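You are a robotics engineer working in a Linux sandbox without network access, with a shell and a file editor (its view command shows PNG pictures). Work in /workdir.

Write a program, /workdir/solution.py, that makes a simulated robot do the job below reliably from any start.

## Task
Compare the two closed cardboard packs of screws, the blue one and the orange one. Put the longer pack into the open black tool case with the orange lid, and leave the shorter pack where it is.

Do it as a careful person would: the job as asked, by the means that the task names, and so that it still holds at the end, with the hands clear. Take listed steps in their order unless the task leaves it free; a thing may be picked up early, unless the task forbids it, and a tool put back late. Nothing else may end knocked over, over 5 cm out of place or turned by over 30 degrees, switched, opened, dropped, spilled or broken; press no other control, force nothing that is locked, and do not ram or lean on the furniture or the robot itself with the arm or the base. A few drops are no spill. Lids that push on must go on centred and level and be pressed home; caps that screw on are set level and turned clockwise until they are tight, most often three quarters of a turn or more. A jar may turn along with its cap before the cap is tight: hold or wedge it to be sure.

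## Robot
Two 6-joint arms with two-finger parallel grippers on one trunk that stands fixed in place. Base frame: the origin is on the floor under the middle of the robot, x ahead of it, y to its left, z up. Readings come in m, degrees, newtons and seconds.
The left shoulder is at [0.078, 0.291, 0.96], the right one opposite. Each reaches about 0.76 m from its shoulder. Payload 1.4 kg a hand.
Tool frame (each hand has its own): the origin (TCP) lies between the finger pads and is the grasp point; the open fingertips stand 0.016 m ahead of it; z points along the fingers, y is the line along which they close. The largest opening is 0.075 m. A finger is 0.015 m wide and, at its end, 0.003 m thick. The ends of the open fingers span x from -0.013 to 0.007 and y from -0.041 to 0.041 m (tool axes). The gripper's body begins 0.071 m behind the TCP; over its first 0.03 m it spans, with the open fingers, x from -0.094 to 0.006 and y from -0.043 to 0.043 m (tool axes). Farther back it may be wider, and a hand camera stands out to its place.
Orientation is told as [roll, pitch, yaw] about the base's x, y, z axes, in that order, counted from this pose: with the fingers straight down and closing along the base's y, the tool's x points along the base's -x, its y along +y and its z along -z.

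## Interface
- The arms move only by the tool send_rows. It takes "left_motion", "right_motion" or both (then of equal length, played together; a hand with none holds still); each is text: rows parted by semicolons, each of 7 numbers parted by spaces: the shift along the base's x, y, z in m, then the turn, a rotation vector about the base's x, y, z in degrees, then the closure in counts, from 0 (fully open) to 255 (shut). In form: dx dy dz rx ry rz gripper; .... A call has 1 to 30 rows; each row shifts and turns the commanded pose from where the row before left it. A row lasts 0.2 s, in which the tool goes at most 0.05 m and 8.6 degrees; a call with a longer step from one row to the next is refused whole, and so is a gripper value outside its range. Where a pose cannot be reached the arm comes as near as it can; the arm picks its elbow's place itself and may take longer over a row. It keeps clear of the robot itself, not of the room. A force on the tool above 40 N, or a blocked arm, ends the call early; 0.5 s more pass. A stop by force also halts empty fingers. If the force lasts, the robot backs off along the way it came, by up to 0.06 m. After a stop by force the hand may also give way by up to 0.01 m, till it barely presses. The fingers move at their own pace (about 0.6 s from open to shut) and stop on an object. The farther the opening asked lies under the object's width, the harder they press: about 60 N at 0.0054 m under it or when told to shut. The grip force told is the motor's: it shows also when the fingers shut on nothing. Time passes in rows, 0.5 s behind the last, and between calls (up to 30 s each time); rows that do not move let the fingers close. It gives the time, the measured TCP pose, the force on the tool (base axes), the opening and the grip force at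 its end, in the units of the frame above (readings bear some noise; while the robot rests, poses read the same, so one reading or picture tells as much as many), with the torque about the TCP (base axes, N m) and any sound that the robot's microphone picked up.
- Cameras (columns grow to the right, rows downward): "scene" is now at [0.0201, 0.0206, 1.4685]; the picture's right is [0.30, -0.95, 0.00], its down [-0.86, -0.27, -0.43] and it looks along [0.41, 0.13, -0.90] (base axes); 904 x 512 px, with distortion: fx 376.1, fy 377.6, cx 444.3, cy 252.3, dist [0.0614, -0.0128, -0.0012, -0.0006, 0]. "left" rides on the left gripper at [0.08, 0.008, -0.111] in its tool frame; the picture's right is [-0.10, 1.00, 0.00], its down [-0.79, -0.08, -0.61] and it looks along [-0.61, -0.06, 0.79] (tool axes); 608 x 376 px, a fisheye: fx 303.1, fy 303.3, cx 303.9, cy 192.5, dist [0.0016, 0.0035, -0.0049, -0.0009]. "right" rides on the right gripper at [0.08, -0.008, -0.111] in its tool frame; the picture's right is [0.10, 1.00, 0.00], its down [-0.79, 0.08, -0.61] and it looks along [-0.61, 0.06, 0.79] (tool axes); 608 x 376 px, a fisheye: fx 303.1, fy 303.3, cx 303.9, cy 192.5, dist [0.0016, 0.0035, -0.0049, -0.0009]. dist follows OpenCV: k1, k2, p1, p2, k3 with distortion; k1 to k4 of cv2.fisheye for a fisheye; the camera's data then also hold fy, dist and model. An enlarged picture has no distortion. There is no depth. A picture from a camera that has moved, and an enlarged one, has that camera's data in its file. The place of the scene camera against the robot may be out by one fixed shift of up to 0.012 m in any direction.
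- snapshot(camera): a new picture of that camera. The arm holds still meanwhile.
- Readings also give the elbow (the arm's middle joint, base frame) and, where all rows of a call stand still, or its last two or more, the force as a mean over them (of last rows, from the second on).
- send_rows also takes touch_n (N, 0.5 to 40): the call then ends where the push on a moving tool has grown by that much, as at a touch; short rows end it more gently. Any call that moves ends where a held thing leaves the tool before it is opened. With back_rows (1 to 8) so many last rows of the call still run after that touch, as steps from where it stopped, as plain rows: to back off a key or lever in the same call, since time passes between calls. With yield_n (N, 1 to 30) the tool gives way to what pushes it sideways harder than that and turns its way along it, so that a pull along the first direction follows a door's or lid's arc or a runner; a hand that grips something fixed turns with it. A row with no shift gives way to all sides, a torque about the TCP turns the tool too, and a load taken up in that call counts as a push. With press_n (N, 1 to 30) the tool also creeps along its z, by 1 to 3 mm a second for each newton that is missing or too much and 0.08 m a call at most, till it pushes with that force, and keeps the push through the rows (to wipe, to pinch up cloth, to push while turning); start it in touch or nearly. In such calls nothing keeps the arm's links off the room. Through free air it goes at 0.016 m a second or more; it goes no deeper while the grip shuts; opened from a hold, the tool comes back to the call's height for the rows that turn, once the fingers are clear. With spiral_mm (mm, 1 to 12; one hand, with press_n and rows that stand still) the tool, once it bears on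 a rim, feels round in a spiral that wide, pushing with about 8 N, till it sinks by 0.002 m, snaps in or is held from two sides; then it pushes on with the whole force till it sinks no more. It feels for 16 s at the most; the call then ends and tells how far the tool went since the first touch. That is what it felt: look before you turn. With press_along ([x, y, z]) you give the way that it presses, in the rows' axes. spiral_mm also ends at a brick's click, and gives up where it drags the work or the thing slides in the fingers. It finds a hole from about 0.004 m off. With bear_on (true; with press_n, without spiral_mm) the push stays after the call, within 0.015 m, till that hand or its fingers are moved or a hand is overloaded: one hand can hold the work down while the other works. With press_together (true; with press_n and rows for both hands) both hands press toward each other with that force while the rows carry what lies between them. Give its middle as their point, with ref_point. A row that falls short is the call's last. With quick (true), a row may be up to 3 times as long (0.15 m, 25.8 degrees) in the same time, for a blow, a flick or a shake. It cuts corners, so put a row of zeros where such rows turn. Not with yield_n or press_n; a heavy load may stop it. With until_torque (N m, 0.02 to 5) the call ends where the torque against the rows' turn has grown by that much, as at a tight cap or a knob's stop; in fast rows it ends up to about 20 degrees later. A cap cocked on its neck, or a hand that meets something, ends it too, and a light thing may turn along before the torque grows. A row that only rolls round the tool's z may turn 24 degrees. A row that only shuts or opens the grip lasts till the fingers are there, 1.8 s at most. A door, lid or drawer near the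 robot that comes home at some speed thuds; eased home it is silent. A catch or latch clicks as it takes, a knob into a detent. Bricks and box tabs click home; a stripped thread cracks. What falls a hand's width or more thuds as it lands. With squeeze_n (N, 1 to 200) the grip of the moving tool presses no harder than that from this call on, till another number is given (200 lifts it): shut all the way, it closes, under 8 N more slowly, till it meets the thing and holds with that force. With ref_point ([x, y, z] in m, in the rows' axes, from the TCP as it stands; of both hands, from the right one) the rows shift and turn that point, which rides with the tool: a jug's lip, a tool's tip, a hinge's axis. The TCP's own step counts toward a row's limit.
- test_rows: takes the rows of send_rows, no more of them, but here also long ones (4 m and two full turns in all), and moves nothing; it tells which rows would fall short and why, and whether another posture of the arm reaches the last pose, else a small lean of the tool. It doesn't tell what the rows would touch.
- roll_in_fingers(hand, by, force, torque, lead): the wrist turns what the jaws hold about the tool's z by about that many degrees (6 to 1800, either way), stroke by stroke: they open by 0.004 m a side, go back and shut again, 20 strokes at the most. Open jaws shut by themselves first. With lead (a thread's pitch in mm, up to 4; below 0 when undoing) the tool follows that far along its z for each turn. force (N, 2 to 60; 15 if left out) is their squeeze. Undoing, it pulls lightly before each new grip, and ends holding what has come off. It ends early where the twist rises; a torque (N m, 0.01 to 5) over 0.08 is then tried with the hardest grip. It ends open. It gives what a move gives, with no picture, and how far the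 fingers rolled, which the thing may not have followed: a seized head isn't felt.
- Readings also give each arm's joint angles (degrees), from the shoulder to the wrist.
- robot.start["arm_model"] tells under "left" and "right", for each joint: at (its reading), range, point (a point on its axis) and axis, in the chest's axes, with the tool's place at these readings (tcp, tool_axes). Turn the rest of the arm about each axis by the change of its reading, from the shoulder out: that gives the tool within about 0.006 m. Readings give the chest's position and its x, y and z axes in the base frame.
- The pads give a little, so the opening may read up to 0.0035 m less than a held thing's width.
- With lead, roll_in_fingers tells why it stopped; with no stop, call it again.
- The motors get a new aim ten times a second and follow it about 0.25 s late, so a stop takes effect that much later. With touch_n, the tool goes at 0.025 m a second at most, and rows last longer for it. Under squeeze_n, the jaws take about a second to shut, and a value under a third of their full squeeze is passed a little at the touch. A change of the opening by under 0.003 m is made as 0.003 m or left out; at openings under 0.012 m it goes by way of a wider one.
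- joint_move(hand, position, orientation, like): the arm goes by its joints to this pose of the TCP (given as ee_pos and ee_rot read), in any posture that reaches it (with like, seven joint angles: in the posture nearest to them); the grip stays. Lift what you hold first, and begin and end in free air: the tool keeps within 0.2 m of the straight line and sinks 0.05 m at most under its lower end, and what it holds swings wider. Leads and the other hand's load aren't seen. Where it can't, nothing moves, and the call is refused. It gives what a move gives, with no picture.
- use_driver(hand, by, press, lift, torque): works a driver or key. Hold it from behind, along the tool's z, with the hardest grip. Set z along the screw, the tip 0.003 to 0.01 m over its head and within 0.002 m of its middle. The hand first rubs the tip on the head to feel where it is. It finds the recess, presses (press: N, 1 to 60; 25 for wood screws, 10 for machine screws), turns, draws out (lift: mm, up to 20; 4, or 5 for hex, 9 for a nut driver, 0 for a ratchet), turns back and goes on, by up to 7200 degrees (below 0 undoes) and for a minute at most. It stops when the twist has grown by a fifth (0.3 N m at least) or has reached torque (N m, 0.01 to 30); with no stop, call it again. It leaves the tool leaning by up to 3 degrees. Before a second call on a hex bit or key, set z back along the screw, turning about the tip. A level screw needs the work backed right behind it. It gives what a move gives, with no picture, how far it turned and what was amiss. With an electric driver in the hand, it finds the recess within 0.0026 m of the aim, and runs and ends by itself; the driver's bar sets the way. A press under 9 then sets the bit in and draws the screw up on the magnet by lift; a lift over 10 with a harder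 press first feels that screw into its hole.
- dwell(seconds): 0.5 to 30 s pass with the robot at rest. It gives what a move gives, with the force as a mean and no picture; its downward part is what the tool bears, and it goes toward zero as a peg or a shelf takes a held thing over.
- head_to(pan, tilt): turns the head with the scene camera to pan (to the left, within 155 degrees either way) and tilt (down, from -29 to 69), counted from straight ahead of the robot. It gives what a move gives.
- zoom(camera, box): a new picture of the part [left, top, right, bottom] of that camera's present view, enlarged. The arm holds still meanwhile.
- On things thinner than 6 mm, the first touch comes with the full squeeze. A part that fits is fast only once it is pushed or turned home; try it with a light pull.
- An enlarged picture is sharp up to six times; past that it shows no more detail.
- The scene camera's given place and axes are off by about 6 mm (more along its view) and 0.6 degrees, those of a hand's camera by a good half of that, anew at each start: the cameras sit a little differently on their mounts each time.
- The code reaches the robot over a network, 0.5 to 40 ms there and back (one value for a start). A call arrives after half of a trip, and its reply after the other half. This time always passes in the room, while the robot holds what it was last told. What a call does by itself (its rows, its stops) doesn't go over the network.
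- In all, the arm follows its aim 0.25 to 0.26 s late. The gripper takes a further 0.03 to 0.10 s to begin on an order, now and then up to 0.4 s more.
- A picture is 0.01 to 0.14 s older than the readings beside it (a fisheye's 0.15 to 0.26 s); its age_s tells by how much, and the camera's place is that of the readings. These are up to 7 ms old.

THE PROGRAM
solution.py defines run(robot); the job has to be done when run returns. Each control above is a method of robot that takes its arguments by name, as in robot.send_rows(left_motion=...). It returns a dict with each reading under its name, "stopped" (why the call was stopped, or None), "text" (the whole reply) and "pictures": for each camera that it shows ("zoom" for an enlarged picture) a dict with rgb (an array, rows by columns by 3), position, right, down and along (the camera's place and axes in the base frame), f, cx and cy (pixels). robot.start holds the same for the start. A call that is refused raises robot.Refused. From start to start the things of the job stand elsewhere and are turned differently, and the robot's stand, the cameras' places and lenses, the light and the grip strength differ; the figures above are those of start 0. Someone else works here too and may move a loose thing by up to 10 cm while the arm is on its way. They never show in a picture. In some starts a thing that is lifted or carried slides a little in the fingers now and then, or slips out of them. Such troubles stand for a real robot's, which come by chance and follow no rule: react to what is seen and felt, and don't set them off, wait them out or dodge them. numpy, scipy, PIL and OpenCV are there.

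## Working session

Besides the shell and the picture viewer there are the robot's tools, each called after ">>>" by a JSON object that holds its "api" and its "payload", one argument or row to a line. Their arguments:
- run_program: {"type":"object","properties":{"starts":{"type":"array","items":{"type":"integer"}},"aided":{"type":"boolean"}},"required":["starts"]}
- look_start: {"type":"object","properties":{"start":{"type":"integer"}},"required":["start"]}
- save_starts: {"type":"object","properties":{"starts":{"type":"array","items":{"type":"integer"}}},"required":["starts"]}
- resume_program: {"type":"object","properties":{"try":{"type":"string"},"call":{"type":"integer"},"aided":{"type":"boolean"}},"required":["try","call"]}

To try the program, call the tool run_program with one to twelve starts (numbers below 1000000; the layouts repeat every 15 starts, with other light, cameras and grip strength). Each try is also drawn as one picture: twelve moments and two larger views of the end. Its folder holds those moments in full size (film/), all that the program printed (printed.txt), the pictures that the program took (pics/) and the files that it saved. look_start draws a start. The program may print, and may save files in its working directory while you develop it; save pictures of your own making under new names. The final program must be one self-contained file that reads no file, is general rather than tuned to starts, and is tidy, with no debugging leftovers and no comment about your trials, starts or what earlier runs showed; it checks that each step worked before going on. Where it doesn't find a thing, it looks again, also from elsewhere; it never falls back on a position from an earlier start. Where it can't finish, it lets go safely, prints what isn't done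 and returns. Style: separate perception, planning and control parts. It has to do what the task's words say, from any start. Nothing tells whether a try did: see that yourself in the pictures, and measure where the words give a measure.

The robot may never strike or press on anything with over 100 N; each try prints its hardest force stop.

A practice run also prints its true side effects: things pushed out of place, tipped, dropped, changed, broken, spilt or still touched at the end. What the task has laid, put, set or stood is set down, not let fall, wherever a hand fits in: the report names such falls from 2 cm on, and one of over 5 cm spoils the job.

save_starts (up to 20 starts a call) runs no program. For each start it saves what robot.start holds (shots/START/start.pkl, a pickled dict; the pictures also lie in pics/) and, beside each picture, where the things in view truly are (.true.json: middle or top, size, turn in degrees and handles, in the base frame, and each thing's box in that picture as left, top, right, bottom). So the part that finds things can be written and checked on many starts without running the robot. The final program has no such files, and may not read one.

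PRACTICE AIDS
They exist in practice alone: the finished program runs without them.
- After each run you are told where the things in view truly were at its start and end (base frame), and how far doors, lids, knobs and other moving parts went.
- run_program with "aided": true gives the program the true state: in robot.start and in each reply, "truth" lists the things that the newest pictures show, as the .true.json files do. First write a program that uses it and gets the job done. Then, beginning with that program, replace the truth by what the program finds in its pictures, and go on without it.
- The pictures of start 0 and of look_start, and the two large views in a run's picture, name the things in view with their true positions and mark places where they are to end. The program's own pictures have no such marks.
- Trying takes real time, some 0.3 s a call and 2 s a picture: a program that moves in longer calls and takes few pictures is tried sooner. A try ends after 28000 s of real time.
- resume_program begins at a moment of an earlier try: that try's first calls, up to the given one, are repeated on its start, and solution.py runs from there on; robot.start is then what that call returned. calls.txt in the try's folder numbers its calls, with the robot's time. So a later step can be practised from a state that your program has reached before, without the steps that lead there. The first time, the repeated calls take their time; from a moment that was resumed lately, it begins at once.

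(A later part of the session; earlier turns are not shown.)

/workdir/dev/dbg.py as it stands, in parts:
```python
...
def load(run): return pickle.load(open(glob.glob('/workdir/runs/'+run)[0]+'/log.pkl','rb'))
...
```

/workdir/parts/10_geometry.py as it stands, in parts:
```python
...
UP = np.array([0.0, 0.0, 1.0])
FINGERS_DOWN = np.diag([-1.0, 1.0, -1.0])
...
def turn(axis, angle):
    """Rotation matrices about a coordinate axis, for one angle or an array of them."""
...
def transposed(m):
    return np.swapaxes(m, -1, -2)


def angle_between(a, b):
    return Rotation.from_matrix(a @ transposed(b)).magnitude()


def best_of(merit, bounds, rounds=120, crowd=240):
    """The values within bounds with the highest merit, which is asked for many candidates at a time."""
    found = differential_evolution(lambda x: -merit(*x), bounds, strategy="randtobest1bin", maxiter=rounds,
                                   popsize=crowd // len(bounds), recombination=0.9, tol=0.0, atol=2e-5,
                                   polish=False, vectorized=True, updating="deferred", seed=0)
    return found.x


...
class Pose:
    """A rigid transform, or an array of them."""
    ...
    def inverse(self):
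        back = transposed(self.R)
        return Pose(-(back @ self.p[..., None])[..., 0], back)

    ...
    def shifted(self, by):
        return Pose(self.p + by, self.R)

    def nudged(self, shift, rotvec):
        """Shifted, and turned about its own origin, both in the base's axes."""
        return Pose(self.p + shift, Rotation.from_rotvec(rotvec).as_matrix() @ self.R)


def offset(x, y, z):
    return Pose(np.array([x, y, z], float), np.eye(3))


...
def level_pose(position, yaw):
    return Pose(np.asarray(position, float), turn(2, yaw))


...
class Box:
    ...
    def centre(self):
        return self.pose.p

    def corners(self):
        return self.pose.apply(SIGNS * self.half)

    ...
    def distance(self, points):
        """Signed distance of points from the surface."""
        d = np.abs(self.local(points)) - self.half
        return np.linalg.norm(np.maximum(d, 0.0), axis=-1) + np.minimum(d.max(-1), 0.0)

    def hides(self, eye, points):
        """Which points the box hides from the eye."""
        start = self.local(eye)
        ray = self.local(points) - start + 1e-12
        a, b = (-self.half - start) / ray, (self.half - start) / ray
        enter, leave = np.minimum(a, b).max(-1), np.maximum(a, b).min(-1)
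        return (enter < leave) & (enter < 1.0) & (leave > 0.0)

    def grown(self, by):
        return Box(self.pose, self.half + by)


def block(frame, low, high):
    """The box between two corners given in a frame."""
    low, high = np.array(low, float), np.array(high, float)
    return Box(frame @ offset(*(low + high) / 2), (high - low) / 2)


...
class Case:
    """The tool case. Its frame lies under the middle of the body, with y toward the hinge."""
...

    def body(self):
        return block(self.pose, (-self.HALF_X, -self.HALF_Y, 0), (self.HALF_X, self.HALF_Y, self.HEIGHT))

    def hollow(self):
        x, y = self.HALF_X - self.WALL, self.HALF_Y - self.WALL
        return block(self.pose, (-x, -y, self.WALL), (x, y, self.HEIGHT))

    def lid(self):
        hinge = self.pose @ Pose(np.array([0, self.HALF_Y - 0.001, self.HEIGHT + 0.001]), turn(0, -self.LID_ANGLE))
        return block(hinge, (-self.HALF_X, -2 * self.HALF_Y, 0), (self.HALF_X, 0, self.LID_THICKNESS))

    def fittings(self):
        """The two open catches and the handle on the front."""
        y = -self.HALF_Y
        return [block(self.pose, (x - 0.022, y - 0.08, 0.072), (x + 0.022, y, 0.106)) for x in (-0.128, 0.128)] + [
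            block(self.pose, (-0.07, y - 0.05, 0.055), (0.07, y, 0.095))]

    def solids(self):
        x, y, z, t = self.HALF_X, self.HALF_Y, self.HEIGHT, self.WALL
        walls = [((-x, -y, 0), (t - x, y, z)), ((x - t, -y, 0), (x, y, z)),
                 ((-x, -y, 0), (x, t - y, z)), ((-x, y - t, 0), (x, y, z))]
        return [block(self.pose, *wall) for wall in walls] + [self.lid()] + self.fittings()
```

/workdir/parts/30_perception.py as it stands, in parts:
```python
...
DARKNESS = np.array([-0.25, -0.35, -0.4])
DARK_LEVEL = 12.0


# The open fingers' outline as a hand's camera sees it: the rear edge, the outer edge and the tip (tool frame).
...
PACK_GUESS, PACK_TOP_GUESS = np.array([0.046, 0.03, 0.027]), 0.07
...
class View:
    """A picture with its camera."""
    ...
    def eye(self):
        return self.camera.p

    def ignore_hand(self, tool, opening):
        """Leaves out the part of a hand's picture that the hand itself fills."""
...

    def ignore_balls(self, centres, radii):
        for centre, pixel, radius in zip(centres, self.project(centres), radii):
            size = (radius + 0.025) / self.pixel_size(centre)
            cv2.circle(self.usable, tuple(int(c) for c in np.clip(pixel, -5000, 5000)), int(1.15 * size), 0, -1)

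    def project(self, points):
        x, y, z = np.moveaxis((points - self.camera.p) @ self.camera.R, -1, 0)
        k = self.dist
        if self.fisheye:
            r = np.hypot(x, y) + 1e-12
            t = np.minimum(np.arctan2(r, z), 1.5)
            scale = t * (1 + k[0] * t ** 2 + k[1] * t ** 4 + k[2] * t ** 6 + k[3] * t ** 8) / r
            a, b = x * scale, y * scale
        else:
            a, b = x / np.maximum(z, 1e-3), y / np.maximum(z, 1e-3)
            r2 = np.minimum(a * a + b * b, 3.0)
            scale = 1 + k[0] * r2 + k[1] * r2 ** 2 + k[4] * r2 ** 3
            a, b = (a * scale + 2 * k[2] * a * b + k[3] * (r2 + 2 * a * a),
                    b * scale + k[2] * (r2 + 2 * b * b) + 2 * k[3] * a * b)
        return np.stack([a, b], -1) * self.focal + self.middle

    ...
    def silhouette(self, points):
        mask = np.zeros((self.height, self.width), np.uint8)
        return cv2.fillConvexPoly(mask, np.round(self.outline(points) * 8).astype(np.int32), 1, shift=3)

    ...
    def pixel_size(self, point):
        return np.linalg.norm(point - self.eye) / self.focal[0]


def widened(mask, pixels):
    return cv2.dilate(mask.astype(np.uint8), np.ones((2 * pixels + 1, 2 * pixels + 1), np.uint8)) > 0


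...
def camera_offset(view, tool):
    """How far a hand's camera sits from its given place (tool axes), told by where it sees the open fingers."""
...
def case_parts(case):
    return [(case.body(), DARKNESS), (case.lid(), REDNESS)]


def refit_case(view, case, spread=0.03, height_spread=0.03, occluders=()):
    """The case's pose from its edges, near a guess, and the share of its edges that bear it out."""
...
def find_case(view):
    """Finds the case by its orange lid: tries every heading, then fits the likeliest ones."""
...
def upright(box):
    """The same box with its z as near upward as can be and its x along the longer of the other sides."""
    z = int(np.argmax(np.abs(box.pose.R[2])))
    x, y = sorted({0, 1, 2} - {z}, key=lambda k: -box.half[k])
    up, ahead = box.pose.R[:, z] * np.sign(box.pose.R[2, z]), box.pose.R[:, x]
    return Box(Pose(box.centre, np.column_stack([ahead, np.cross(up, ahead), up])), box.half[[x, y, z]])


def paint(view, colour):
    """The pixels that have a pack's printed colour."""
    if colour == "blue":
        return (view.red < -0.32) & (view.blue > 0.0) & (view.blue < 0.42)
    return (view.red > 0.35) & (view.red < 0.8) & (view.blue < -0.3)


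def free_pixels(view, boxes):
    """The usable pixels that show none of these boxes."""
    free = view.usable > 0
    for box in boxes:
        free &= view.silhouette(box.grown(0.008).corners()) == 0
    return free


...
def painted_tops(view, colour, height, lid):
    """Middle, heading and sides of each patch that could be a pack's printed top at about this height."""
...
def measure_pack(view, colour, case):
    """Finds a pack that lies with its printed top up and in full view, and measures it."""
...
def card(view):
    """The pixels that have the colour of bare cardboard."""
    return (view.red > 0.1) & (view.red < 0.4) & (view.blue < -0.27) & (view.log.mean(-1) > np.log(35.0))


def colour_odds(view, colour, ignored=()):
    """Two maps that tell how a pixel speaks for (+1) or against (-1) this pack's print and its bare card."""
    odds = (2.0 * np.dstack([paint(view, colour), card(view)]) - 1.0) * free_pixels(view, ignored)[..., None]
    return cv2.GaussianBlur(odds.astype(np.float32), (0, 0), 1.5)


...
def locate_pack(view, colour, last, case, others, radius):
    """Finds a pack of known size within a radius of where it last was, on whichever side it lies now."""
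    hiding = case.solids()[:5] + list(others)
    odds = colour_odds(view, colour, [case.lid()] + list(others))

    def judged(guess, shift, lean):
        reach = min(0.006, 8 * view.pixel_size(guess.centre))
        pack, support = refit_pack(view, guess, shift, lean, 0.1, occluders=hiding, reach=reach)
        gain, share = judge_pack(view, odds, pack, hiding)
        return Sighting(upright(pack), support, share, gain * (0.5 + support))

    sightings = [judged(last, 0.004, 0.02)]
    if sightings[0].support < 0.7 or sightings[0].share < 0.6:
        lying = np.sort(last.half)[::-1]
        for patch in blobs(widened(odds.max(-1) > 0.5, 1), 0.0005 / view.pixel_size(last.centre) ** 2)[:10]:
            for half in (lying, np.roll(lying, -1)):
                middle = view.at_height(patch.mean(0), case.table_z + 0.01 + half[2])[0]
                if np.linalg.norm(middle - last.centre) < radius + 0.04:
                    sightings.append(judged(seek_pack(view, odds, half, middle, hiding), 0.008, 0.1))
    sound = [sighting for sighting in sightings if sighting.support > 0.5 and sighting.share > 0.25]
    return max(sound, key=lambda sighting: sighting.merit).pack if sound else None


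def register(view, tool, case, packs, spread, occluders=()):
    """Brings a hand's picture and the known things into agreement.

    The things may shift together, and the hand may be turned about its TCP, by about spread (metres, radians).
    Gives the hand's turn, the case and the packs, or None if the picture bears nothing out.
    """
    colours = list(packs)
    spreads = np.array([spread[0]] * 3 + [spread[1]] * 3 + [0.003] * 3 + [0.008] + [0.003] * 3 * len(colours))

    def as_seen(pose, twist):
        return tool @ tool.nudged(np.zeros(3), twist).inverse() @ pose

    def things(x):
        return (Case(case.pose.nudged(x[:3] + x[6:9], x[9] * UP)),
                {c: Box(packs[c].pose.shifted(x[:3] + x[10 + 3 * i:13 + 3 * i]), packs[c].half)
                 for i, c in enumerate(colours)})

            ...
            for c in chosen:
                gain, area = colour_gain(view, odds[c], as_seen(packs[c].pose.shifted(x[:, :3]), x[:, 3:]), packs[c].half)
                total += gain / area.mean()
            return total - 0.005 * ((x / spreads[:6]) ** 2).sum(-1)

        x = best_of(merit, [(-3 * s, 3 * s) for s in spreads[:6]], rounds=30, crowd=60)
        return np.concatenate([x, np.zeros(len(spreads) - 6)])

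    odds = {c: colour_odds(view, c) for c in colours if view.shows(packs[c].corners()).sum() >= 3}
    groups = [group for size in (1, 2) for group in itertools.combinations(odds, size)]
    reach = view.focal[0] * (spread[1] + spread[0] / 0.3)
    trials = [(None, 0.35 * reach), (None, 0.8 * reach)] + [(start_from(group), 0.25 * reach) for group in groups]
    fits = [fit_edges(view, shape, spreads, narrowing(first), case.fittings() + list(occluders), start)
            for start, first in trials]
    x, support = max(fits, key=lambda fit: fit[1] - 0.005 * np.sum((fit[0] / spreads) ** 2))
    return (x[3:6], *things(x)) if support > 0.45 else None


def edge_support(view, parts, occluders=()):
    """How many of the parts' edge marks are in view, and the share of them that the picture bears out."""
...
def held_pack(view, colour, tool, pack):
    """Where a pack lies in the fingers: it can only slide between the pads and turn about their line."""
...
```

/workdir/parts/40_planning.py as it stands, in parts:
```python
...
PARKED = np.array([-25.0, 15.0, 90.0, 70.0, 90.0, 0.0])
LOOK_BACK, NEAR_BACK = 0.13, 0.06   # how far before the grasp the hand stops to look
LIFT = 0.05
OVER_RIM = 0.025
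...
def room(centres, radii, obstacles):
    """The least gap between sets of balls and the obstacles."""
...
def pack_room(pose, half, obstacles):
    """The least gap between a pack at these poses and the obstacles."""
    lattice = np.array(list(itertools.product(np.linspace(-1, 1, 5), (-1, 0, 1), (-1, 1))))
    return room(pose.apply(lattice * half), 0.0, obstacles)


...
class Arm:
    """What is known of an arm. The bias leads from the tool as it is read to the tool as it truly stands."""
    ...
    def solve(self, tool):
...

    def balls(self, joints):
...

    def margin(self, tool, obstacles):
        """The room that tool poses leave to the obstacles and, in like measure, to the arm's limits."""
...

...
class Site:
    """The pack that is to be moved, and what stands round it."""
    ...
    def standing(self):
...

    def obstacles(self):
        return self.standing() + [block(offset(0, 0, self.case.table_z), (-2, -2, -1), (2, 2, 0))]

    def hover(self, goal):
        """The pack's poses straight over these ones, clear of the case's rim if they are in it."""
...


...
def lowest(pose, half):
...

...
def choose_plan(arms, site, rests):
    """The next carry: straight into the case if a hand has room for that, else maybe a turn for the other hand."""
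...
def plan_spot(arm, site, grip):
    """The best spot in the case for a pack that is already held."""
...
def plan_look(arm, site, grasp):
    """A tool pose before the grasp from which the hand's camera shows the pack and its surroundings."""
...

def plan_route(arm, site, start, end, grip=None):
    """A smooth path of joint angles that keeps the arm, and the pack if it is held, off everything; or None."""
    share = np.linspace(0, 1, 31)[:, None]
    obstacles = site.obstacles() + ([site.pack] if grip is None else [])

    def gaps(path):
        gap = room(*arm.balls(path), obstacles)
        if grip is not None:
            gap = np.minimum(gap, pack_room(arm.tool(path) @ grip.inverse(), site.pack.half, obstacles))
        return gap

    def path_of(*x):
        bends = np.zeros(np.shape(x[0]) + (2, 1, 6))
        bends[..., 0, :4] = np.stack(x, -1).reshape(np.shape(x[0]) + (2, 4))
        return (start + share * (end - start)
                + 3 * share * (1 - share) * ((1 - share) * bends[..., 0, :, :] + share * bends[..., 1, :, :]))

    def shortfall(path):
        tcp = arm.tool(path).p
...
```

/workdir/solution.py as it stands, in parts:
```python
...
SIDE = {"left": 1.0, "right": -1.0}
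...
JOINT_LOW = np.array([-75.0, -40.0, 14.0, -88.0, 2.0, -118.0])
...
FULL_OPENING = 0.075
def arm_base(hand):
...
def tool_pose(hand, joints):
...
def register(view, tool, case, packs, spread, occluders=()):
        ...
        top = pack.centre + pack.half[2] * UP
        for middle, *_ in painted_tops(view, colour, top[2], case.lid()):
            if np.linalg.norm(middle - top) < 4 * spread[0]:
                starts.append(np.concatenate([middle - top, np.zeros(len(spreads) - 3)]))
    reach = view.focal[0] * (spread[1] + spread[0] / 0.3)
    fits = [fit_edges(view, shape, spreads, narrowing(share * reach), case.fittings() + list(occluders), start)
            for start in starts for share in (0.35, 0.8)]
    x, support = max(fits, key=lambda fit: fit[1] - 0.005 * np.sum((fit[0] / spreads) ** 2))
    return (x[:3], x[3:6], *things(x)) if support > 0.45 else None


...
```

View /tmp/v.png

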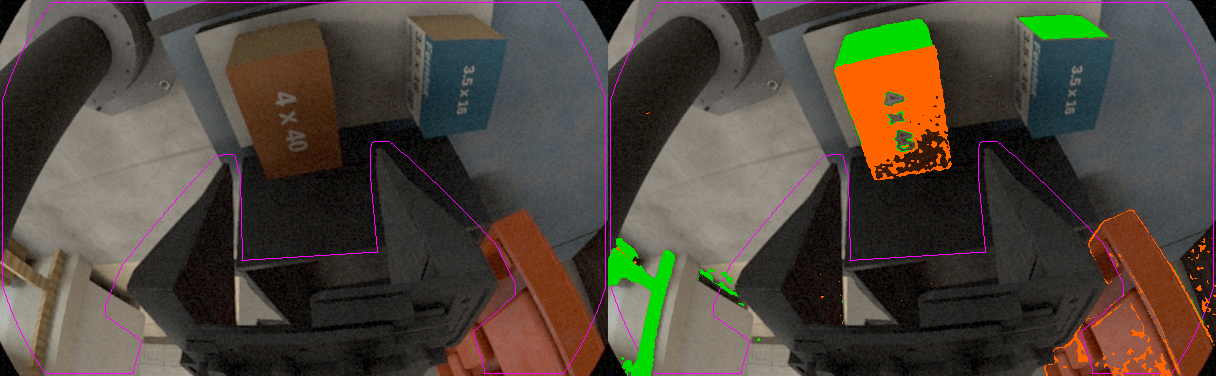

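```bash
cd /workdir; python - <<'EOF'
p='parts/30_perception.py';s=open(p).read()
s=s.replace("return (view.red > 0.35) & (view.red < 0.8) & (view.blue < -0.3)","return (view.red > 0.35) & (view.blue < -0.3)")
s=s.replace('''    odds = (2.0 * np.dstack([paint(view, colour), card(view)]) - 1.0) * free_pixels(view, ignored)[..., None]
''','''    telling = free_pixels(view, ignored) & (view.red < LID_REDNESS)
    odds = (2.0 * np.dstack([paint(view, colour), card(view)]) - 1.0) * telling[..., None]
''')
s=s.replace("DARK_LEVEL = 12.0\n\n","DARK_LEVEL = 12.0\nLID_REDNESS = 0.78\n")
s=s.replace("Gives the hand's turn, the case and the packs, or None","Gives the common shift, the hand's turn, the case and the packs, or None")
s=s.replace("return (x[3:6], *things(x)) if support","return (x[:3], x[3:6], *things(x)) if support")
s=s.replace("odds = {c: colour_odds(view, c) for c in colours if","odds = {c: colour_odds(view, c, [case.lid()]) for c in colours if")
open(p,'w').write(s)

p='parts/40_planning.py';s=open(p).read()
s=s.replace('''def plan_route(arm, site, start, end, grip=None):
    """A smooth path of joint angles that keeps the arm, and the pack if it is held, off everything; or None."""
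    share = np.linspace(0, 1, 31)[:, None]
    obstacles = site.obstacles() + ([site.pack] if grip is None else [])

    def gaps(path):
        gap = room(*arm.balls(path), obstacles)
        if grip is not None:
            gap = np.minimum(gap, pack_room(arm.tool(path) @ grip.inverse(), site.pack.half, obstacles))
        return gap
''','''def plan_view(arm, mount, obstacles, points):
    """A tool pose from which the hand's camera shows these points above its fingers; or None."""
    middle = points.mean(0)
    sight = mount.R @ turn(0, 0.25) @ UP

    def poses(heading, tilt, sideways, distance):
        axes = turn(2, heading) @ turn(1, -tilt) @ turn(0, sideways) @ FINGERS_DOWN
        return Pose(middle + 0 * axes[..., 0], axes) @ Pose(-mount.p - np.multiply.outer(distance, sight), np.eye(3))

    def merit(*x):
        tools = poses(*x)
        eyes = (tools @ mount).p[..., None, :]
        hidden = np.any([box.grown(0.01).hides(eyes, points) for box in obstacles], axis=0).mean(-1)
        return 5 * arm.margin(tools, obstacles) - 0.1 * hidden - 0.1 * np.abs(x[3] - 0.3) - 0.01 * np.abs(x[1:3]).sum(0)

    bearing = arm.bearing(middle)
    tool = poses(*best_of(merit, [(bearing - 1.2, bearing + 1.2), (-0.6, 0.8), (-0.5, 0.5), (0.22, 0.55)], 40, 100))
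    return tool if arm.margin(tool, obstacles) > 0.02 else None


def plan_route(arm, obstacles, start, end, load=None):
    """A smooth path of joint angles that keeps the arm and its load (a box in the tool's frame) clear; or None."""
    share = np.linspace(0, 1, 31)[:, None]

    def gaps(path):
        gap = room(*arm.balls(path), obstacles)
        if load is not None:
            gap = np.minimum(gap, pack_room(arm.tool(path) @ load.pose, load.half, obstacles))
        return gap
''')
s=s.replace('''        return self.standing() + [block(offset(0, 0, self.case.table_z), (-2, -2, -1), (2, 2, 0))]
''','''        return self.standing() + [self.case.table()]
''')
open(p,'w').write(s)

p='parts/10_geometry.py';s=open(p).read()
s=s.replace('''    def body(self):''','''    def table(self):
        return block(self.pose, (-2, -2, -1), (2, 2, 0))

    def body(self):''')
s=s.replace('''    def solids(self):
        x, y, z, t''','''    def shell(self):
        """The four walls and the lid."""
        x, y, z, t''')
s=s.replace('''        return [block(self.pose, *wall) for wall in walls] + [self.lid()] + self.fittings()
''','''        return [block(self.pose, *wall) for wall in walls] + [self.lid()]

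    def solids(self):
        return self.shell() + self.fittings()
''')
open(p,'w').write(s)
p='parts/30_perception.py';s=open(p).read()
s=s.replace("case.solids()[:5]","case.shell()")
open(p,'w').write(s)
EOF
cat > parts/50_control.py <<'EOF'


# ======================================================================================
# Control
# ======================================================================================

SQUEEZE = 45.0
GUARD = 18.0
OPEN, SHUT = 0, 255
ROW_SHIFT, ROW_TURN, MOST_ROWS = 0.04, np.radians(7.5), 30


class Setback(Exception):
    """A step did not work, and things have to be looked at afresh."""


def read_pose(reply, hand):
    axes = Rotation.from_euler("xyz", reply[hand + "_ee_rot"], degrees=True).as_matrix()
    return Pose(np.array(reply[hand + "_ee_pos"], float), axes @ FINGERS_DOWN)


class Head:
    """The scene camera."""

    def __init__(self, robot):
        self.robot, self.view = robot, None

    def look(self, pan, tilt):
        self.robot.head_to(pan=pan, tilt=tilt)
        self.view = View(self.robot.snapshot(camera="scene")["pictures"]["scene"])
        return self.view

    def zoom(self, point, radius):
        """An enlarged picture of what lies round a point."""
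        size = np.array([self.view.width, self.view.height])
        half = size * min(radius / self.view.pixel_size(point) / size[1], 0.49)
        middle = np.clip(self.view.project(point), half, size - half)
        box = [int(value) for value in np.concatenate([middle - half, middle + half])]
        return View(self.robot.zoom(camera="scene", box=box)["pictures"]["zoom"])


class Hand:
    """An arm with its gripper and camera. Its joints are soft, so the command is led by what they read."""

    def __init__(self, robot, name):
        self.robot, self.name, self.arm = robot, name, Arm(name)
        self.reply = robot.start
        self.command = self.joints
        self.closure = OPEN
        view, tool = View(robot.start["pictures"][name]), read_pose(robot.start, name)
        self.mount = tool.inverse() @ view.camera
        self.camera_shifts = [camera_offset(view, tool)]

    @property
    def joints(self):
        return np.delete(np.array(self.reply[self.name + "_joint angles"], float), 2)

    @property
    def tool(self):
        return read_pose(self.reply, self.name) @ self.arm.bias

    @property
    def opening(self):
        return self.reply[self.name + "_opening"]

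    @property
    def sag(self):
        """How far the tool hangs below its command."""
        return self.arm.tool(self.command).p[2] - self.tool.p[2]

    def send(self, commands, **options):
        """Leads the command through these joint angles, a row each, and lets the arm come to rest."""
        commands = np.vstack([self.command, *commands, commands[-1], commands[-1]])
        for first in range(0, len(commands) - 1, MOST_ROWS):
            part = commands[first:first + MOST_ROWS + 1]
            tools = tool_pose(self.name, part)
            turns = Rotation.from_matrix(tools.R[1:] @ transposed(tools.R[:-1])).as_rotvec(degrees=True)
            rows = [" ".join(f"{value:.6f}" for value in row) + f" {self.closure}"
                    for row in np.hstack([np.diff(tools.p, axis=0), turns])]
            self.reply = self.robot.send_rows(**{self.name + "_motion": ";".join(rows)}, **options)
            self.command = self.joints if self.reply["stopped"] else part[-1]
            if self.reply["stopped"]:
                raise Setback(f"the {self.name} arm {self.reply['stopped']}")

    def follow(self, path, pace=1.0, **options):
        """Moves by the changes along a path of joint angles, easing in and out."""
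        path = path + (self.command - path[0])
        path[:, 2] = np.maximum(path[:, 2], JOINT_LOW[2])
        tools = tool_pose(self.name, path)
        steps = np.maximum.reduce([np.linalg.norm(np.diff(tools.p, axis=0), axis=1) / ROW_SHIFT,
                                   angle_between(tools.R[1:], tools.R[:-1]) / ROW_TURN,
                                   np.radians(np.abs(np.diff(path, axis=0)).max(1)) / (1.5 * ROW_TURN)])
        gone = np.concatenate([[0.0], np.cumsum(steps + 1e-9)])
        count = int(gone[-1] / pace) + 3
        speeds = np.minimum(np.minimum(np.arange(1, count + 1), np.arange(count, 0, -1)), 3.0)
        marks = np.cumsum(speeds) / speeds.sum() * gone[-1]
        self.send(np.column_stack([np.interp(marks, gone, joint) for joint in path.T]), **options)

    def line(self, start, end):
        """The joint angles along a straight line between two tool poses."""
        share = np.linspace(0, 1, 12)[:, None]
        twist = Rotation.from_matrix(end.R @ start.R.T).as_rotvec()
        return self.arm.solve(start.nudged(share * (end.p - start.p), share * twist))[0]

    def glide(self, tool, pace=0.4, **options):
        self.follow(self.line(self.tool, tool), pace, **options)

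    def settle(self, tool, tolerance=0.002, tries=4):
        """Takes out what the soft joints leave between the tool and this pose."""
        for _ in range(tries):
            if np.linalg.norm(self.tool.p - tool.p) < tolerance and angle_between(self.tool.R, tool.R) < 10 * tolerance:
                return
            self.glide(tool, 0.3)

    def feel_to(self, tool):
        """A short, slow move that gives up if the hand meets something."""
        self.glide(tool, 0.15, touch_n=GUARD)
        if np.linalg.norm(self.tool.p - tool.p) > 0.014:
            raise Setback(f"the {self.name} hand met something on its way")

    def lower(self, tool, deepest):
        """Goes down along the plumb line through a pose till the hand is borne, or is that much below it."""
        aim = tool.shifted((self.tool.p[2] - tool.p[2]) * UP)
        free_sag = self.sag
        while self.tool.p[2] > tool.p[2] - deepest:
            lower = aim.shifted(-0.005 * UP)
            self.follow(self.line(aim, lower), 0.2)
            if free_sag - self.sag > 0.009:
                return True
            aim = lower
        return False

    def ease_off(self):
        """Lets the command come to where the arm stands, so that it stays there when the load is let go."""
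        self.follow(np.linspace(self.command, self.joints, 6), 0.2)

    def shut(self):
        self.closure = SHUT
        self.send([self.command] * 5, squeeze_n=SQUEEZE)

    def open(self):
        self.closure = OPEN
        self.send([self.command] * 2)

    def look(self):
        """A picture from the hand's camera and the tool's pose, both placed by all that is known of the hand."""
        view = View(self.robot.snapshot(camera=self.name)["pictures"][self.name])
        tool = view.camera @ self.mount.inverse() @ self.arm.bias
        view.camera = tool @ self.mount
        if self.opening > FULL_OPENING - 0.001 and len(self.camera_shifts) < 3:
            self.camera_shifts.append(camera_offset(view, tool))
        view.camera = view.camera.shifted(tool.R @ np.median(self.camera_shifts, axis=0))
        view.ignore_hand(tool, self.opening)
        return view, tool
EOF
cat > parts/60_job.py <<'EOF'


# ======================================================================================
# The job
# ======================================================================================

COLOURS = ("blue", "orange")
HEAD_AIMS = ((10, 58), (35, 66), (-20, 55), (10, 42))
COARSE, FINE = (0.012, 0.05), (0.004, 0.015)    # how far things and hand may be from where they are thought to be
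MOST_TRIES = 10


class Job:
    """Keeps what is known of the things, and works through the steps."""

    def __init__(self, robot):
        self.head = Head(robot)
        self.hands = {name: Hand(robot, name) for name in SIDE}
        self.hand = None            # the hand that is out of its parking place
        self.load = None            # the held pack, in that hand's tool frame
        self.case, self.packs, self.colour = None, {}, None
        self.home = None            # where the longer pack first lay, as the head saw it
        self.aligned = None         # the hand whose readings the things' places agree with
        self.shift = np.zeros(3)    # from the head's places to those

    @property
    def pack(self):
        return self.packs[self.colour]

    @property
    def site(self):
        return Site(self.pack, self.case, tuple(p for c, p in self.packs.items() if c != self.colour))

    def obstacles(self):
        resting = [p for c, p in self.packs.items() if self.load is None or c != self.colour]
        return self.case.solids() + [self.case.table()] + resting

    def in_case(self):
        floor = self.case.table_z + Case.WALL
        return self.case.hollow().distance(self.pack.centre) < 0 and lowest(self.pack.pose, self.pack.half) < floor + 0.03

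    # ---- moving about

    def clear_the_view(self):
        for hand in self.hands.values():
            hand.glide(hand.tool.shifted(0.09 * UP), 0.8)
            hand.follow(np.linspace(hand.joints, PARKED, 12))

    def travel(self, hand, joints):
        if self.hand not in (None, hand):
            self.park()
        path = plan_route(hand.arm, self.obstacles(), hand.joints, joints, self.load)
        if path is None:
            raise Setback(f"the {hand.name} arm has no clear way")
        self.hand = hand
        hand.follow(path, 1.0 if self.load is None else 0.6)

    def travel_to(self, hand, tool):
        self.travel(hand, hand.arm.solve(tool)[0])

    def rise(self):
        """Takes the hand straight up till it, and what it holds, is clear of its surroundings."""
        hand, tool = self.hand, self.hand.tool
        low = 0.02 if self.load is None else tool.p[2] - lowest(tool @ self.load.pose, self.load.half)
        clear = Case.HEIGHT + OVER_RIM if self.case.body().distance(tool.p) < 0.01 else 0.1
        height = self.case.table_z + clear + low - tool.p[2]
        for step in (0.02, 0.05, height):
            if height > 0.01 and step <= height:
                hand.glide(tool.shifted(step * UP))

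    def park(self):
        if self.hand is not None:
            self.travel(self.hand, PARKED)
            self.hand = None

    # ---- looking

    def sight_case(self, view):
        case = find_case(view)
        if case is not None:
            self.case, _ = refit_case(self.head.zoom(case.pose.p + 0.15 * UP, 0.36), case, 0.01, 0.02)
        return case is not None

    def survey(self):
        """Finds the case, measures both packs and chooses the longer one."""
        for aim in HEAD_AIMS:
            view = self.head.look(*aim)
            if self.case is None and not self.sight_case(view):
                continue
            for colour in set(COLOURS) - set(self.packs):
                for top, *_ in painted_tops(view, colour, self.case.table_z + PACK_TOP_GUESS, self.case.lid()):
                    pack = measure_pack(self.head.zoom(top, 0.12), colour, self.case)
                    if pack is not None:
                        self.packs[colour] = pack
                        break
            if len(self.packs) == 2:
                break
        if self.case is None:
            raise Setback("the case is nowhere to be seen")
        if len(self.packs) < 2:
            raise Setback("the two packs were not both found")
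        print("Lengths:", ", ".join(f"{c} {2000 * self.packs[c].half[0]:.0f} mm" for c in COLOURS))
        self.colour = max(COLOURS, key=lambda colour: self.packs[colour].half[0])
        self.home = self.pack.centre - self.pack.half[2] * UP

    def align(self, hand, view, tool, occluders=()):
        """Corrects the hand's bias, the picture's camera and the things' places by that picture."""
        resting = {c: p for c, p in self.packs.items() if self.load is None or c != self.colour}
        fit = register(view, tool, self.case, resting, FINE if self.aligned is hand else COARSE, occluders)
        if fit is None:
            return False
        shift, twist, self.case, packs = fit
        self.packs.update(packs)
        self.aligned, self.shift = hand, self.shift + shift
        true_tool = tool.nudged(np.zeros(3), twist)
        hand.arm = replace(hand.arm, bias=hand.arm.bias @ tool.inverse() @ true_tool)
        view.camera = true_tool @ tool.inverse() @ view.camera
        return True

    def relocate(self, view, radius):
        pack = locate_pack(view, self.colour, self.pack, self.case, self.site.others, radius)
        if pack is not None:
            self.packs[self.colour] = pack
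        return pack is not None

    def watch_pack(self, hand, radius=0.12):
        """Looks at the resting pack with a hand. Gives how far its corners are from where they were expected."""
        view, tool = hand.look()
        self.align(hand, view, tool)
        expected = self.pack
        if not self.relocate(view, radius):
            raise Setback("the pack is not where it was")
        return np.abs(expected.distance(self.pack.corners())).max()

    def watch_load(self, hand):
        """Looks at the held pack and, past it, at the case. Tells whether the case is where it was."""
        view, tool = hand.look()
        held = Box(tool @ self.load.pose, self.load.half)
        held = held_pack(view, self.colour, tool, held) or held
        self.load = Box(tool.inverse() @ held.pose, held.half)
        view.ignore_box(held)
        return self.align(hand, view, tool)

    def review(self):
        """Withdraws the hand and finds the case and the pack again."""
        if self.hand is not None:
            self.hand.open()
            self.rise()
            self.park()
        view = self.head.look(*HEAD_AIMS[0])
        self.packs = {c: Box(p.pose.shifted(-self.shift), p.half) for c, p in self.packs.items()}
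        self.aligned, self.shift = None, np.zeros(3)
        self.sight_case(view)
        if self.relocate(self.head.zoom(self.pack.centre, 0.22), 0.3):
            return
        points = self.pack.corners()[1::2]
        for hand in sorted(self.hands.values(), key=lambda h: np.linalg.norm(arm_base(h.name) - self.pack.centre)):
            tool = plan_view(hand.arm, hand.mount, self.site.obstacles(), points)
            if tool is not None:
                self.travel_to(hand, tool)
                view, tool = hand.look()
                self.align(hand, view, tool)
                if self.relocate(view, 0.3):
                    return
        raise Setback("the pack is nowhere to be seen")

    # ---- handling

    def choose(self):
        rests = [self.home + self.shift]
        here = self.pack.centre - self.pack.half[2] * UP
        if np.linalg.norm((here - rests[0])[:2]) < 0.02:
            rests = [here]
        elif self.pack.pose.R[2, 2] > 0.995:
            rests.append(here)
        plan = choose_plan({name: hand.arm for name, hand in self.hands.items()}, self.site, rests)
        if plan is None:
            raise Setback("no hand can take the pack where it lies")
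        return plan

    def pick(self):
        """Takes the pack and lifts it. Gives the plan that the grip was chosen for."""
        plan = self.choose()
        hand = self.hands[plan.hand]
        self.travel_to(hand, plan_look(hand.arm, self.site, self.pack.pose @ plan.grip))
        self.watch_pack(hand)
        plan = self.choose()
        if plan.hand != hand.name:
            raise Setback("the other hand is better placed")
        near = offset(0, 0, -NEAR_BACK)
        self.travel_to(hand, self.pack.pose @ plan.grip @ near)
        for back in (NEAR_BACK, NEAR_BACK / 2):
            if self.watch_pack(hand) > 0.012:
                raise Setback("the pack has moved")
            hand.settle(self.pack.pose @ plan.grip @ offset(0, 0, -back))
            hand.feel_to(self.pack.pose @ plan.grip @ offset(0, 0, NEAR_BACK / 2 - back))
        hand.settle(self.pack.pose @ plan.grip, tries=2)
        hand.shut()
        self.load = Box(hand.tool.inverse() @ self.pack.pose, self.pack.half)
        self.expect_held()
        hand.glide(hand.tool.shifted((LIFT + 0.01) * UP), 0.25)
        self.expect_held()
        self.watch_load(hand)
        return plan

    def is_held(self):
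        width = 2 * np.abs(self.load.pose.R[1]) @ self.load.half
        return self.hand.opening > min(width, 2 * self.load.half.min()) - 0.012

    def expect_held(self):
        if not self.is_held():
            raise Setback("the pack is not in the fingers")

    def hover_over(self, goal):
        tool = self.site.hover(goal) @ self.load.pose.inverse()
        if np.linalg.norm(tool.p - self.hand.tool.p) > 0.015:
            self.travel_to(self.hand, tool)
        self.hand.settle(tool, 0.003, 2)
        self.expect_held()

    def put_into_case(self):
        hand = self.hand
        for _ in range(4):
            before = hand.tool
            plan = plan_spot(hand.arm, self.site, self.load.pose.inverse())
            self.hover_over(plan.goal)
            if np.linalg.norm(hand.tool.p - before.p) < 0.02:
                return self.set_down(plan.goal)
            if not self.watch_load(hand):
                raise Setback("the case is not where it was")
        raise Setback("the case does not stay where it is")

    def set_down(self, goal):
        """Lowers the pack from over the goal till it is borne, and lets go."""
        hand, tool = self.hand, goal @ self.load.pose.inverse()
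        for height in (0.075, 0.04, 0.02):
            if hand.tool.p[2] > tool.p[2] + height + 0.01:
                hand.glide(tool.shifted(height * UP), 0.3)
                hand.settle(tool.shifted(height * UP), 0.003, 2)
        self.expect_held()
        hand.lower(tool, 0.02)
        if hand.tool.p[2] > tool.p[2] + 0.014:
            raise Setback("something is in the way below")
        hand.ease_off()
        self.let_go()

    def let_go(self):
        self.drop_load()
        self.hand.open()

    def drop_load(self):
        """Notes that the pack is out of the fingers and rests somewhere below them."""
        pack = upright(Box(self.hand.tool @ self.load.pose, self.load.half))
        place = np.array([*pack.centre[:2], self.case.table_z + Case.WALL + pack.half[2]])
        self.packs[self.colour] = Box(level_pose(place, np.arctan2(pack.pose.R[1, 0], pack.pose.R[0, 0])), pack.half)
        self.load = None

    def advance(self):
        """One carry, begun or taken up again."""
        if self.load is None:
            plan = self.pick()
            if not plan.into_case:
                self.hover_over(plan.goal)
                return self.set_down(plan.goal)
        else:
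            self.rise()
        self.put_into_case()

    def work(self):
        self.clear_the_view()
        self.survey()
        for _ in range(MOST_TRIES):
            try:
                self.advance()
            except Setback as setback:
                print("Setback:", setback)
            if self.load is not None and not self.is_held():
                self.drop_load()
            if self.load is None:
                self.review()
                if self.in_case():
                    self.park()
                    return
        raise Setback("it did not work in several tries")


def run(robot):
    job = Job(robot)
    try:
        job.work()
        print(f"Done: the {job.colour} pack is the longer one and lies in the case.")
    except Setback as setback:
        print("Not done: the longer pack is not in the case, for", setback)
EOF
python - <<'EOF'
p='/workdir/parts/30_perception.py';s=open(p).read()
a=s.index('    def ignore_balls(');b=s.index('    def project(')
s=s[:a]+'''    def ignore_box(self, box):
        self.usable[widened(self.silhouette(box.corners()), 8)] = 0

'''+s[b:]
open(p,'w').write(s)
EOF
cat > dev/rec.py <<'EOF'


import pickle, time, traceback, builtins, functools
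LOG=[];NOTES=[];DBG=open('debug.txt','w')
class Rec:
    def __init__(s,robot): s.r=robot;s.start=robot.start;s.Refused=robot.Refused;s.n=0
    def __getattr__(s,n):
        def f(**k):
            r=getattr(s.r,n)(**k);s.n+=1
            LOG.append((n,k,r));return r
        return f
def note(*a): builtins.print('[%d]'%len(LOG),*a,file=DBG,flush=True)
def print(*a): builtins.print('[%d]'%len(LOG),*[str(x)[:110] for x in a]);note('PRINT',*a)
np.set_printoptions(precision=1,suppress=True,linewidth=200)
_send=Hand.send
def send(self,commands,**k):
    q0=self.joints;c0=self.command
    try: _send(self,commands,**k)
    finally:
        f=np.array(self.reply[self.name+'_wrist_force'])
        NOTES.append(('send',len(LOG),self.name,c0,np.array(commands[-1]),q0,self.joints,f,self.reply['stopped'],self.closure))
        note('   send',self.name[0],len(commands),'lead',commands[-1]-self.joints,'tcp',self.tool.p*1e3,'sag %.1f'%(self.sag*1e3),'F',f,'op %.1f %.0fN'%(self.opening*1e3,self.reply[self.name+'_grasp_force']),self.reply['stopped'] or '',[l for l in self.reply['text'].split('\n') if 'sound' in l or 'heard' in l] or '')
Hand.send=send
def _yaw(P): return (np.degrees(np.arctan2(P.R[1,0],P.R[0,0]))+180)%360-180
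def _box(b): return 'None' if b is None else '%s yaw %.1f lean %.1f size %s'%(b.centre*1e3,_yaw(b.pose),np.degrees(np.arccos(np.clip(b.pose.R[2,2],-1,1))),b.half*2e3)
def _plan(p): return 'None' if p is None else '%s case=%s margin %.1f grip %s tilt %.0f goal %s yaw %.0f lean %.0f'%(p.hand,p.into_case,p.margin*1e3,p.grip.p*1e3,np.degrees(np.arccos(-p.grip.R[2,2])),p.goal.p*1e3,_yaw(p.goal),np.degrees(np.arccos(p.goal.R[2,2])))
def _wrap(name,show):
    f=globals().get(name)
    if f is None: return
    def g(*a,**k):
        t=time.process_time();r=f(*a,**k);note(name,'%.1fs'%(time.process_time()-t),show(r,a));NOTES.append((name,len(LOG),keep(r),keep([x for x in a if not isinstance(x,View)]),[keep(x.camera) for x in a if isinstance(x,View)]));return r
    globals()[name]=g
def keep(x):
    if isinstance(x,Pose): return ('Pose',x.p,x.R)
    if isinstance(x,Box): return ('Box',keep(x.pose),x.half)
    if isinstance(x,Case): return ('Case',keep(x.pose))
    if isinstance(x,dict): return {k:keep(v) for k,v in x.items()}
    if isinstance(x,(list,tuple)): return [keep(v) for v in x]
    return x if isinstance(x,(str,float,int,np.ndarray,type(None))) else None
def _reg(r,a):
    if r is None: return 'None'
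    v,tool=a[0],a[1];seen=tool@tool.nudged(np.zeros(3),r[1]).inverse()
    sup=[edge_support(v,case_parts(Case(seen@r[2].pose)),r[2].fittings())]+[edge_support(v,[(Box(seen@p.pose,p.half),None)]) for c,p in sorted(r[3].items())]
    return 'shift %s twist %s case %s %.1f support %s'%(r[0]*1e3,np.degrees(r[1]),r[2].pose.p*1e3,_yaw(r[2].pose),['%d %.2f'%s for s in sup])
def _held(r,a):
    if r is None: return 'None'
    t=a[2];g0=a[3].pose.inverse()@t;g1=r.pose.inverse()@t
    return 'grip %s -> %s turned %.1f'%(g0.p*1e3,g1.p*1e3,np.degrees(angle_between(g0.R,g1.R)))
_wrap('register',_reg);_wrap('held_pack',_held)
_wrap('locate_pack',lambda r,a:_box(r)+('' if r is None else ' moved %s'%((r.centre-a[2].centre)*1e3)));_wrap('measure_pack',lambda r,a:a[1]+' '+_box(r))
_wrap('choose_plan',lambda r,a:_plan(r));_wrap('plan_spot',lambda r,a:_plan(r));_wrap('plan_route',lambda r,a:'None' if r is None else 'ok')
_wrap('plan_view',lambda r,a:'None' if r is None else r.p*1e3)
_wrap('find_case',lambda r,a:'None' if r is None else '%s %.1f'%(r.pose.p*1e3,_yaw(r.pose)))
_run=run
def run(robot):
    rec=Rec(robot)
    try: _run(rec)
    except Exception: traceback.print_exc()
    finally: pickle.dump((robot.start,LOG,NOTES),open('log.pkl','wb'));DBG.close()
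EOF
cat > dev/build.sh <<'EOF'
cd /workdir
if [ "$1" = final ]; then cat parts/*.py > solution.py; else cat parts/*.py dev/rec.py > solution.py; fi
(cd /tmp && python -c "import runpy;runpy.run_path('/workdir/solution.py')") && wc -l solution.py
EOF
sed -i 's/^SQUEEZE = 45.0/SQUEEZE = 60.0/' parts/50_control.py; sh dev/build.sh
```

```text
1522 solution.py
```

>>> {"api": "run_program", "payload": {
  "starts": [14,3],
  "aided": true
}}

```text
start 14: the program ran to its end; ended at 89 s after 49 calls; force stops 0; side effects: none; picture: runs/010_start14/film.png
truly, at the start (base frame, m): screw box middle [0.327, 0.281, 0.497], turned -45.0 degrees; open tool case middle [0.543, 0.088, 0.515], turned -45.0 degrees; screw box middle [0.419, 0.373, 0.493], turned -45.0 degrees; open tool case left catch middle [0.361, 0.086, 0.54], turned to 100.0 degrees (shut 0.0, open 100.0); raw-edged shelf middle [0.369, 0.324, 0.459], turned 45.0 degrees; open tool case lid middle [0.667, 0.219, 0.686], turned to 100.0 degrees (shut 0.0, open 100.0); open tool case right catch middle [0.542, -0.095, 0.54], turned to 100.0 degrees (shut 0.0, open 100.0)
truly, at the end (base frame, m): screw box middle [0.564, 0.102, 0.484], turned -44.0 degrees; open tool case middle [0.543, 0.088, 0.515], turned -45.0 degrees
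truly, parts that move: open tool case left catch turns from 0 (shut) to 100 (open) degrees: 100 at the start, 100 to 100 on the way, 100 at the end; open tool case lid turns from 0 (shut) to 100 (open) degrees: 100 at the start, 100 to 100 on the way, 100 at the end; open tool case right catch turns from 0 (shut) to 100 (open) degrees: 100 at the start, 100 to 100 on the way, 100 at the end
[9] Lengths: blue 85 mm, orange 102 mm
[49] Done: the orange pack is the longer one and lies in the case.

start 3: the program ran to its end; ended at 110 s after 64 calls; force stops 0; side effects: none; picture: runs/010_start3/film.png
truly, at the start (base frame, m): screw box middle [0.372, 0.166, 0.497], turned -45.0 degrees; open tool case middle [0.673, -0.052, 0.515], turned -54.0 degrees; open tool case left catch middle [0.493, -0.025, 0.54], turned to 100.0 degrees (shut 0.0, open 100.0); screw box middle [0.464, 0.258, 0.493], turned -45.0 degrees; raw-edged shelf middle [0.414, 0.208, 0.459], turned 45.0 degrees; open tool case right catch middle [0.644, -0.232, 0.54], turned to 100.0 degrees (shut 0.0, open 100.0)
truly, at the end (base frame, m): screw box middle [0.61, 0.04, 0.484], turned -48.0 degrees; open tool case middle [0.673, -0.051, 0.515], turned -54.0 degrees
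truly, parts that move: open tool case left catch turns from 0 (shut) to 100 (open) degrees: 100 at the start, 100 to 100 on the way, 100 at the end; open tool case right catch turns from 0 (shut) to 100 (open) degrees: 100 at the start, 100 to 100 on the way, 100 at the end; open tool case lid turns from 0 (shut) to 100 (open) degrees: 100 at the start, 100 to 100 on the way, 100 at the end
[10] Lengths: blue 85 mm, orange 102 mm
[48] Setback: no hand can take the pack where it lies
[52] Setback: no hand can take the pack where it lies
[56] Setback: no hand can take the pack where it lies
[60] Setback: no hand can take the pack where it lies
[64] Done: the orange pack is the longer one and lies in the case.
```

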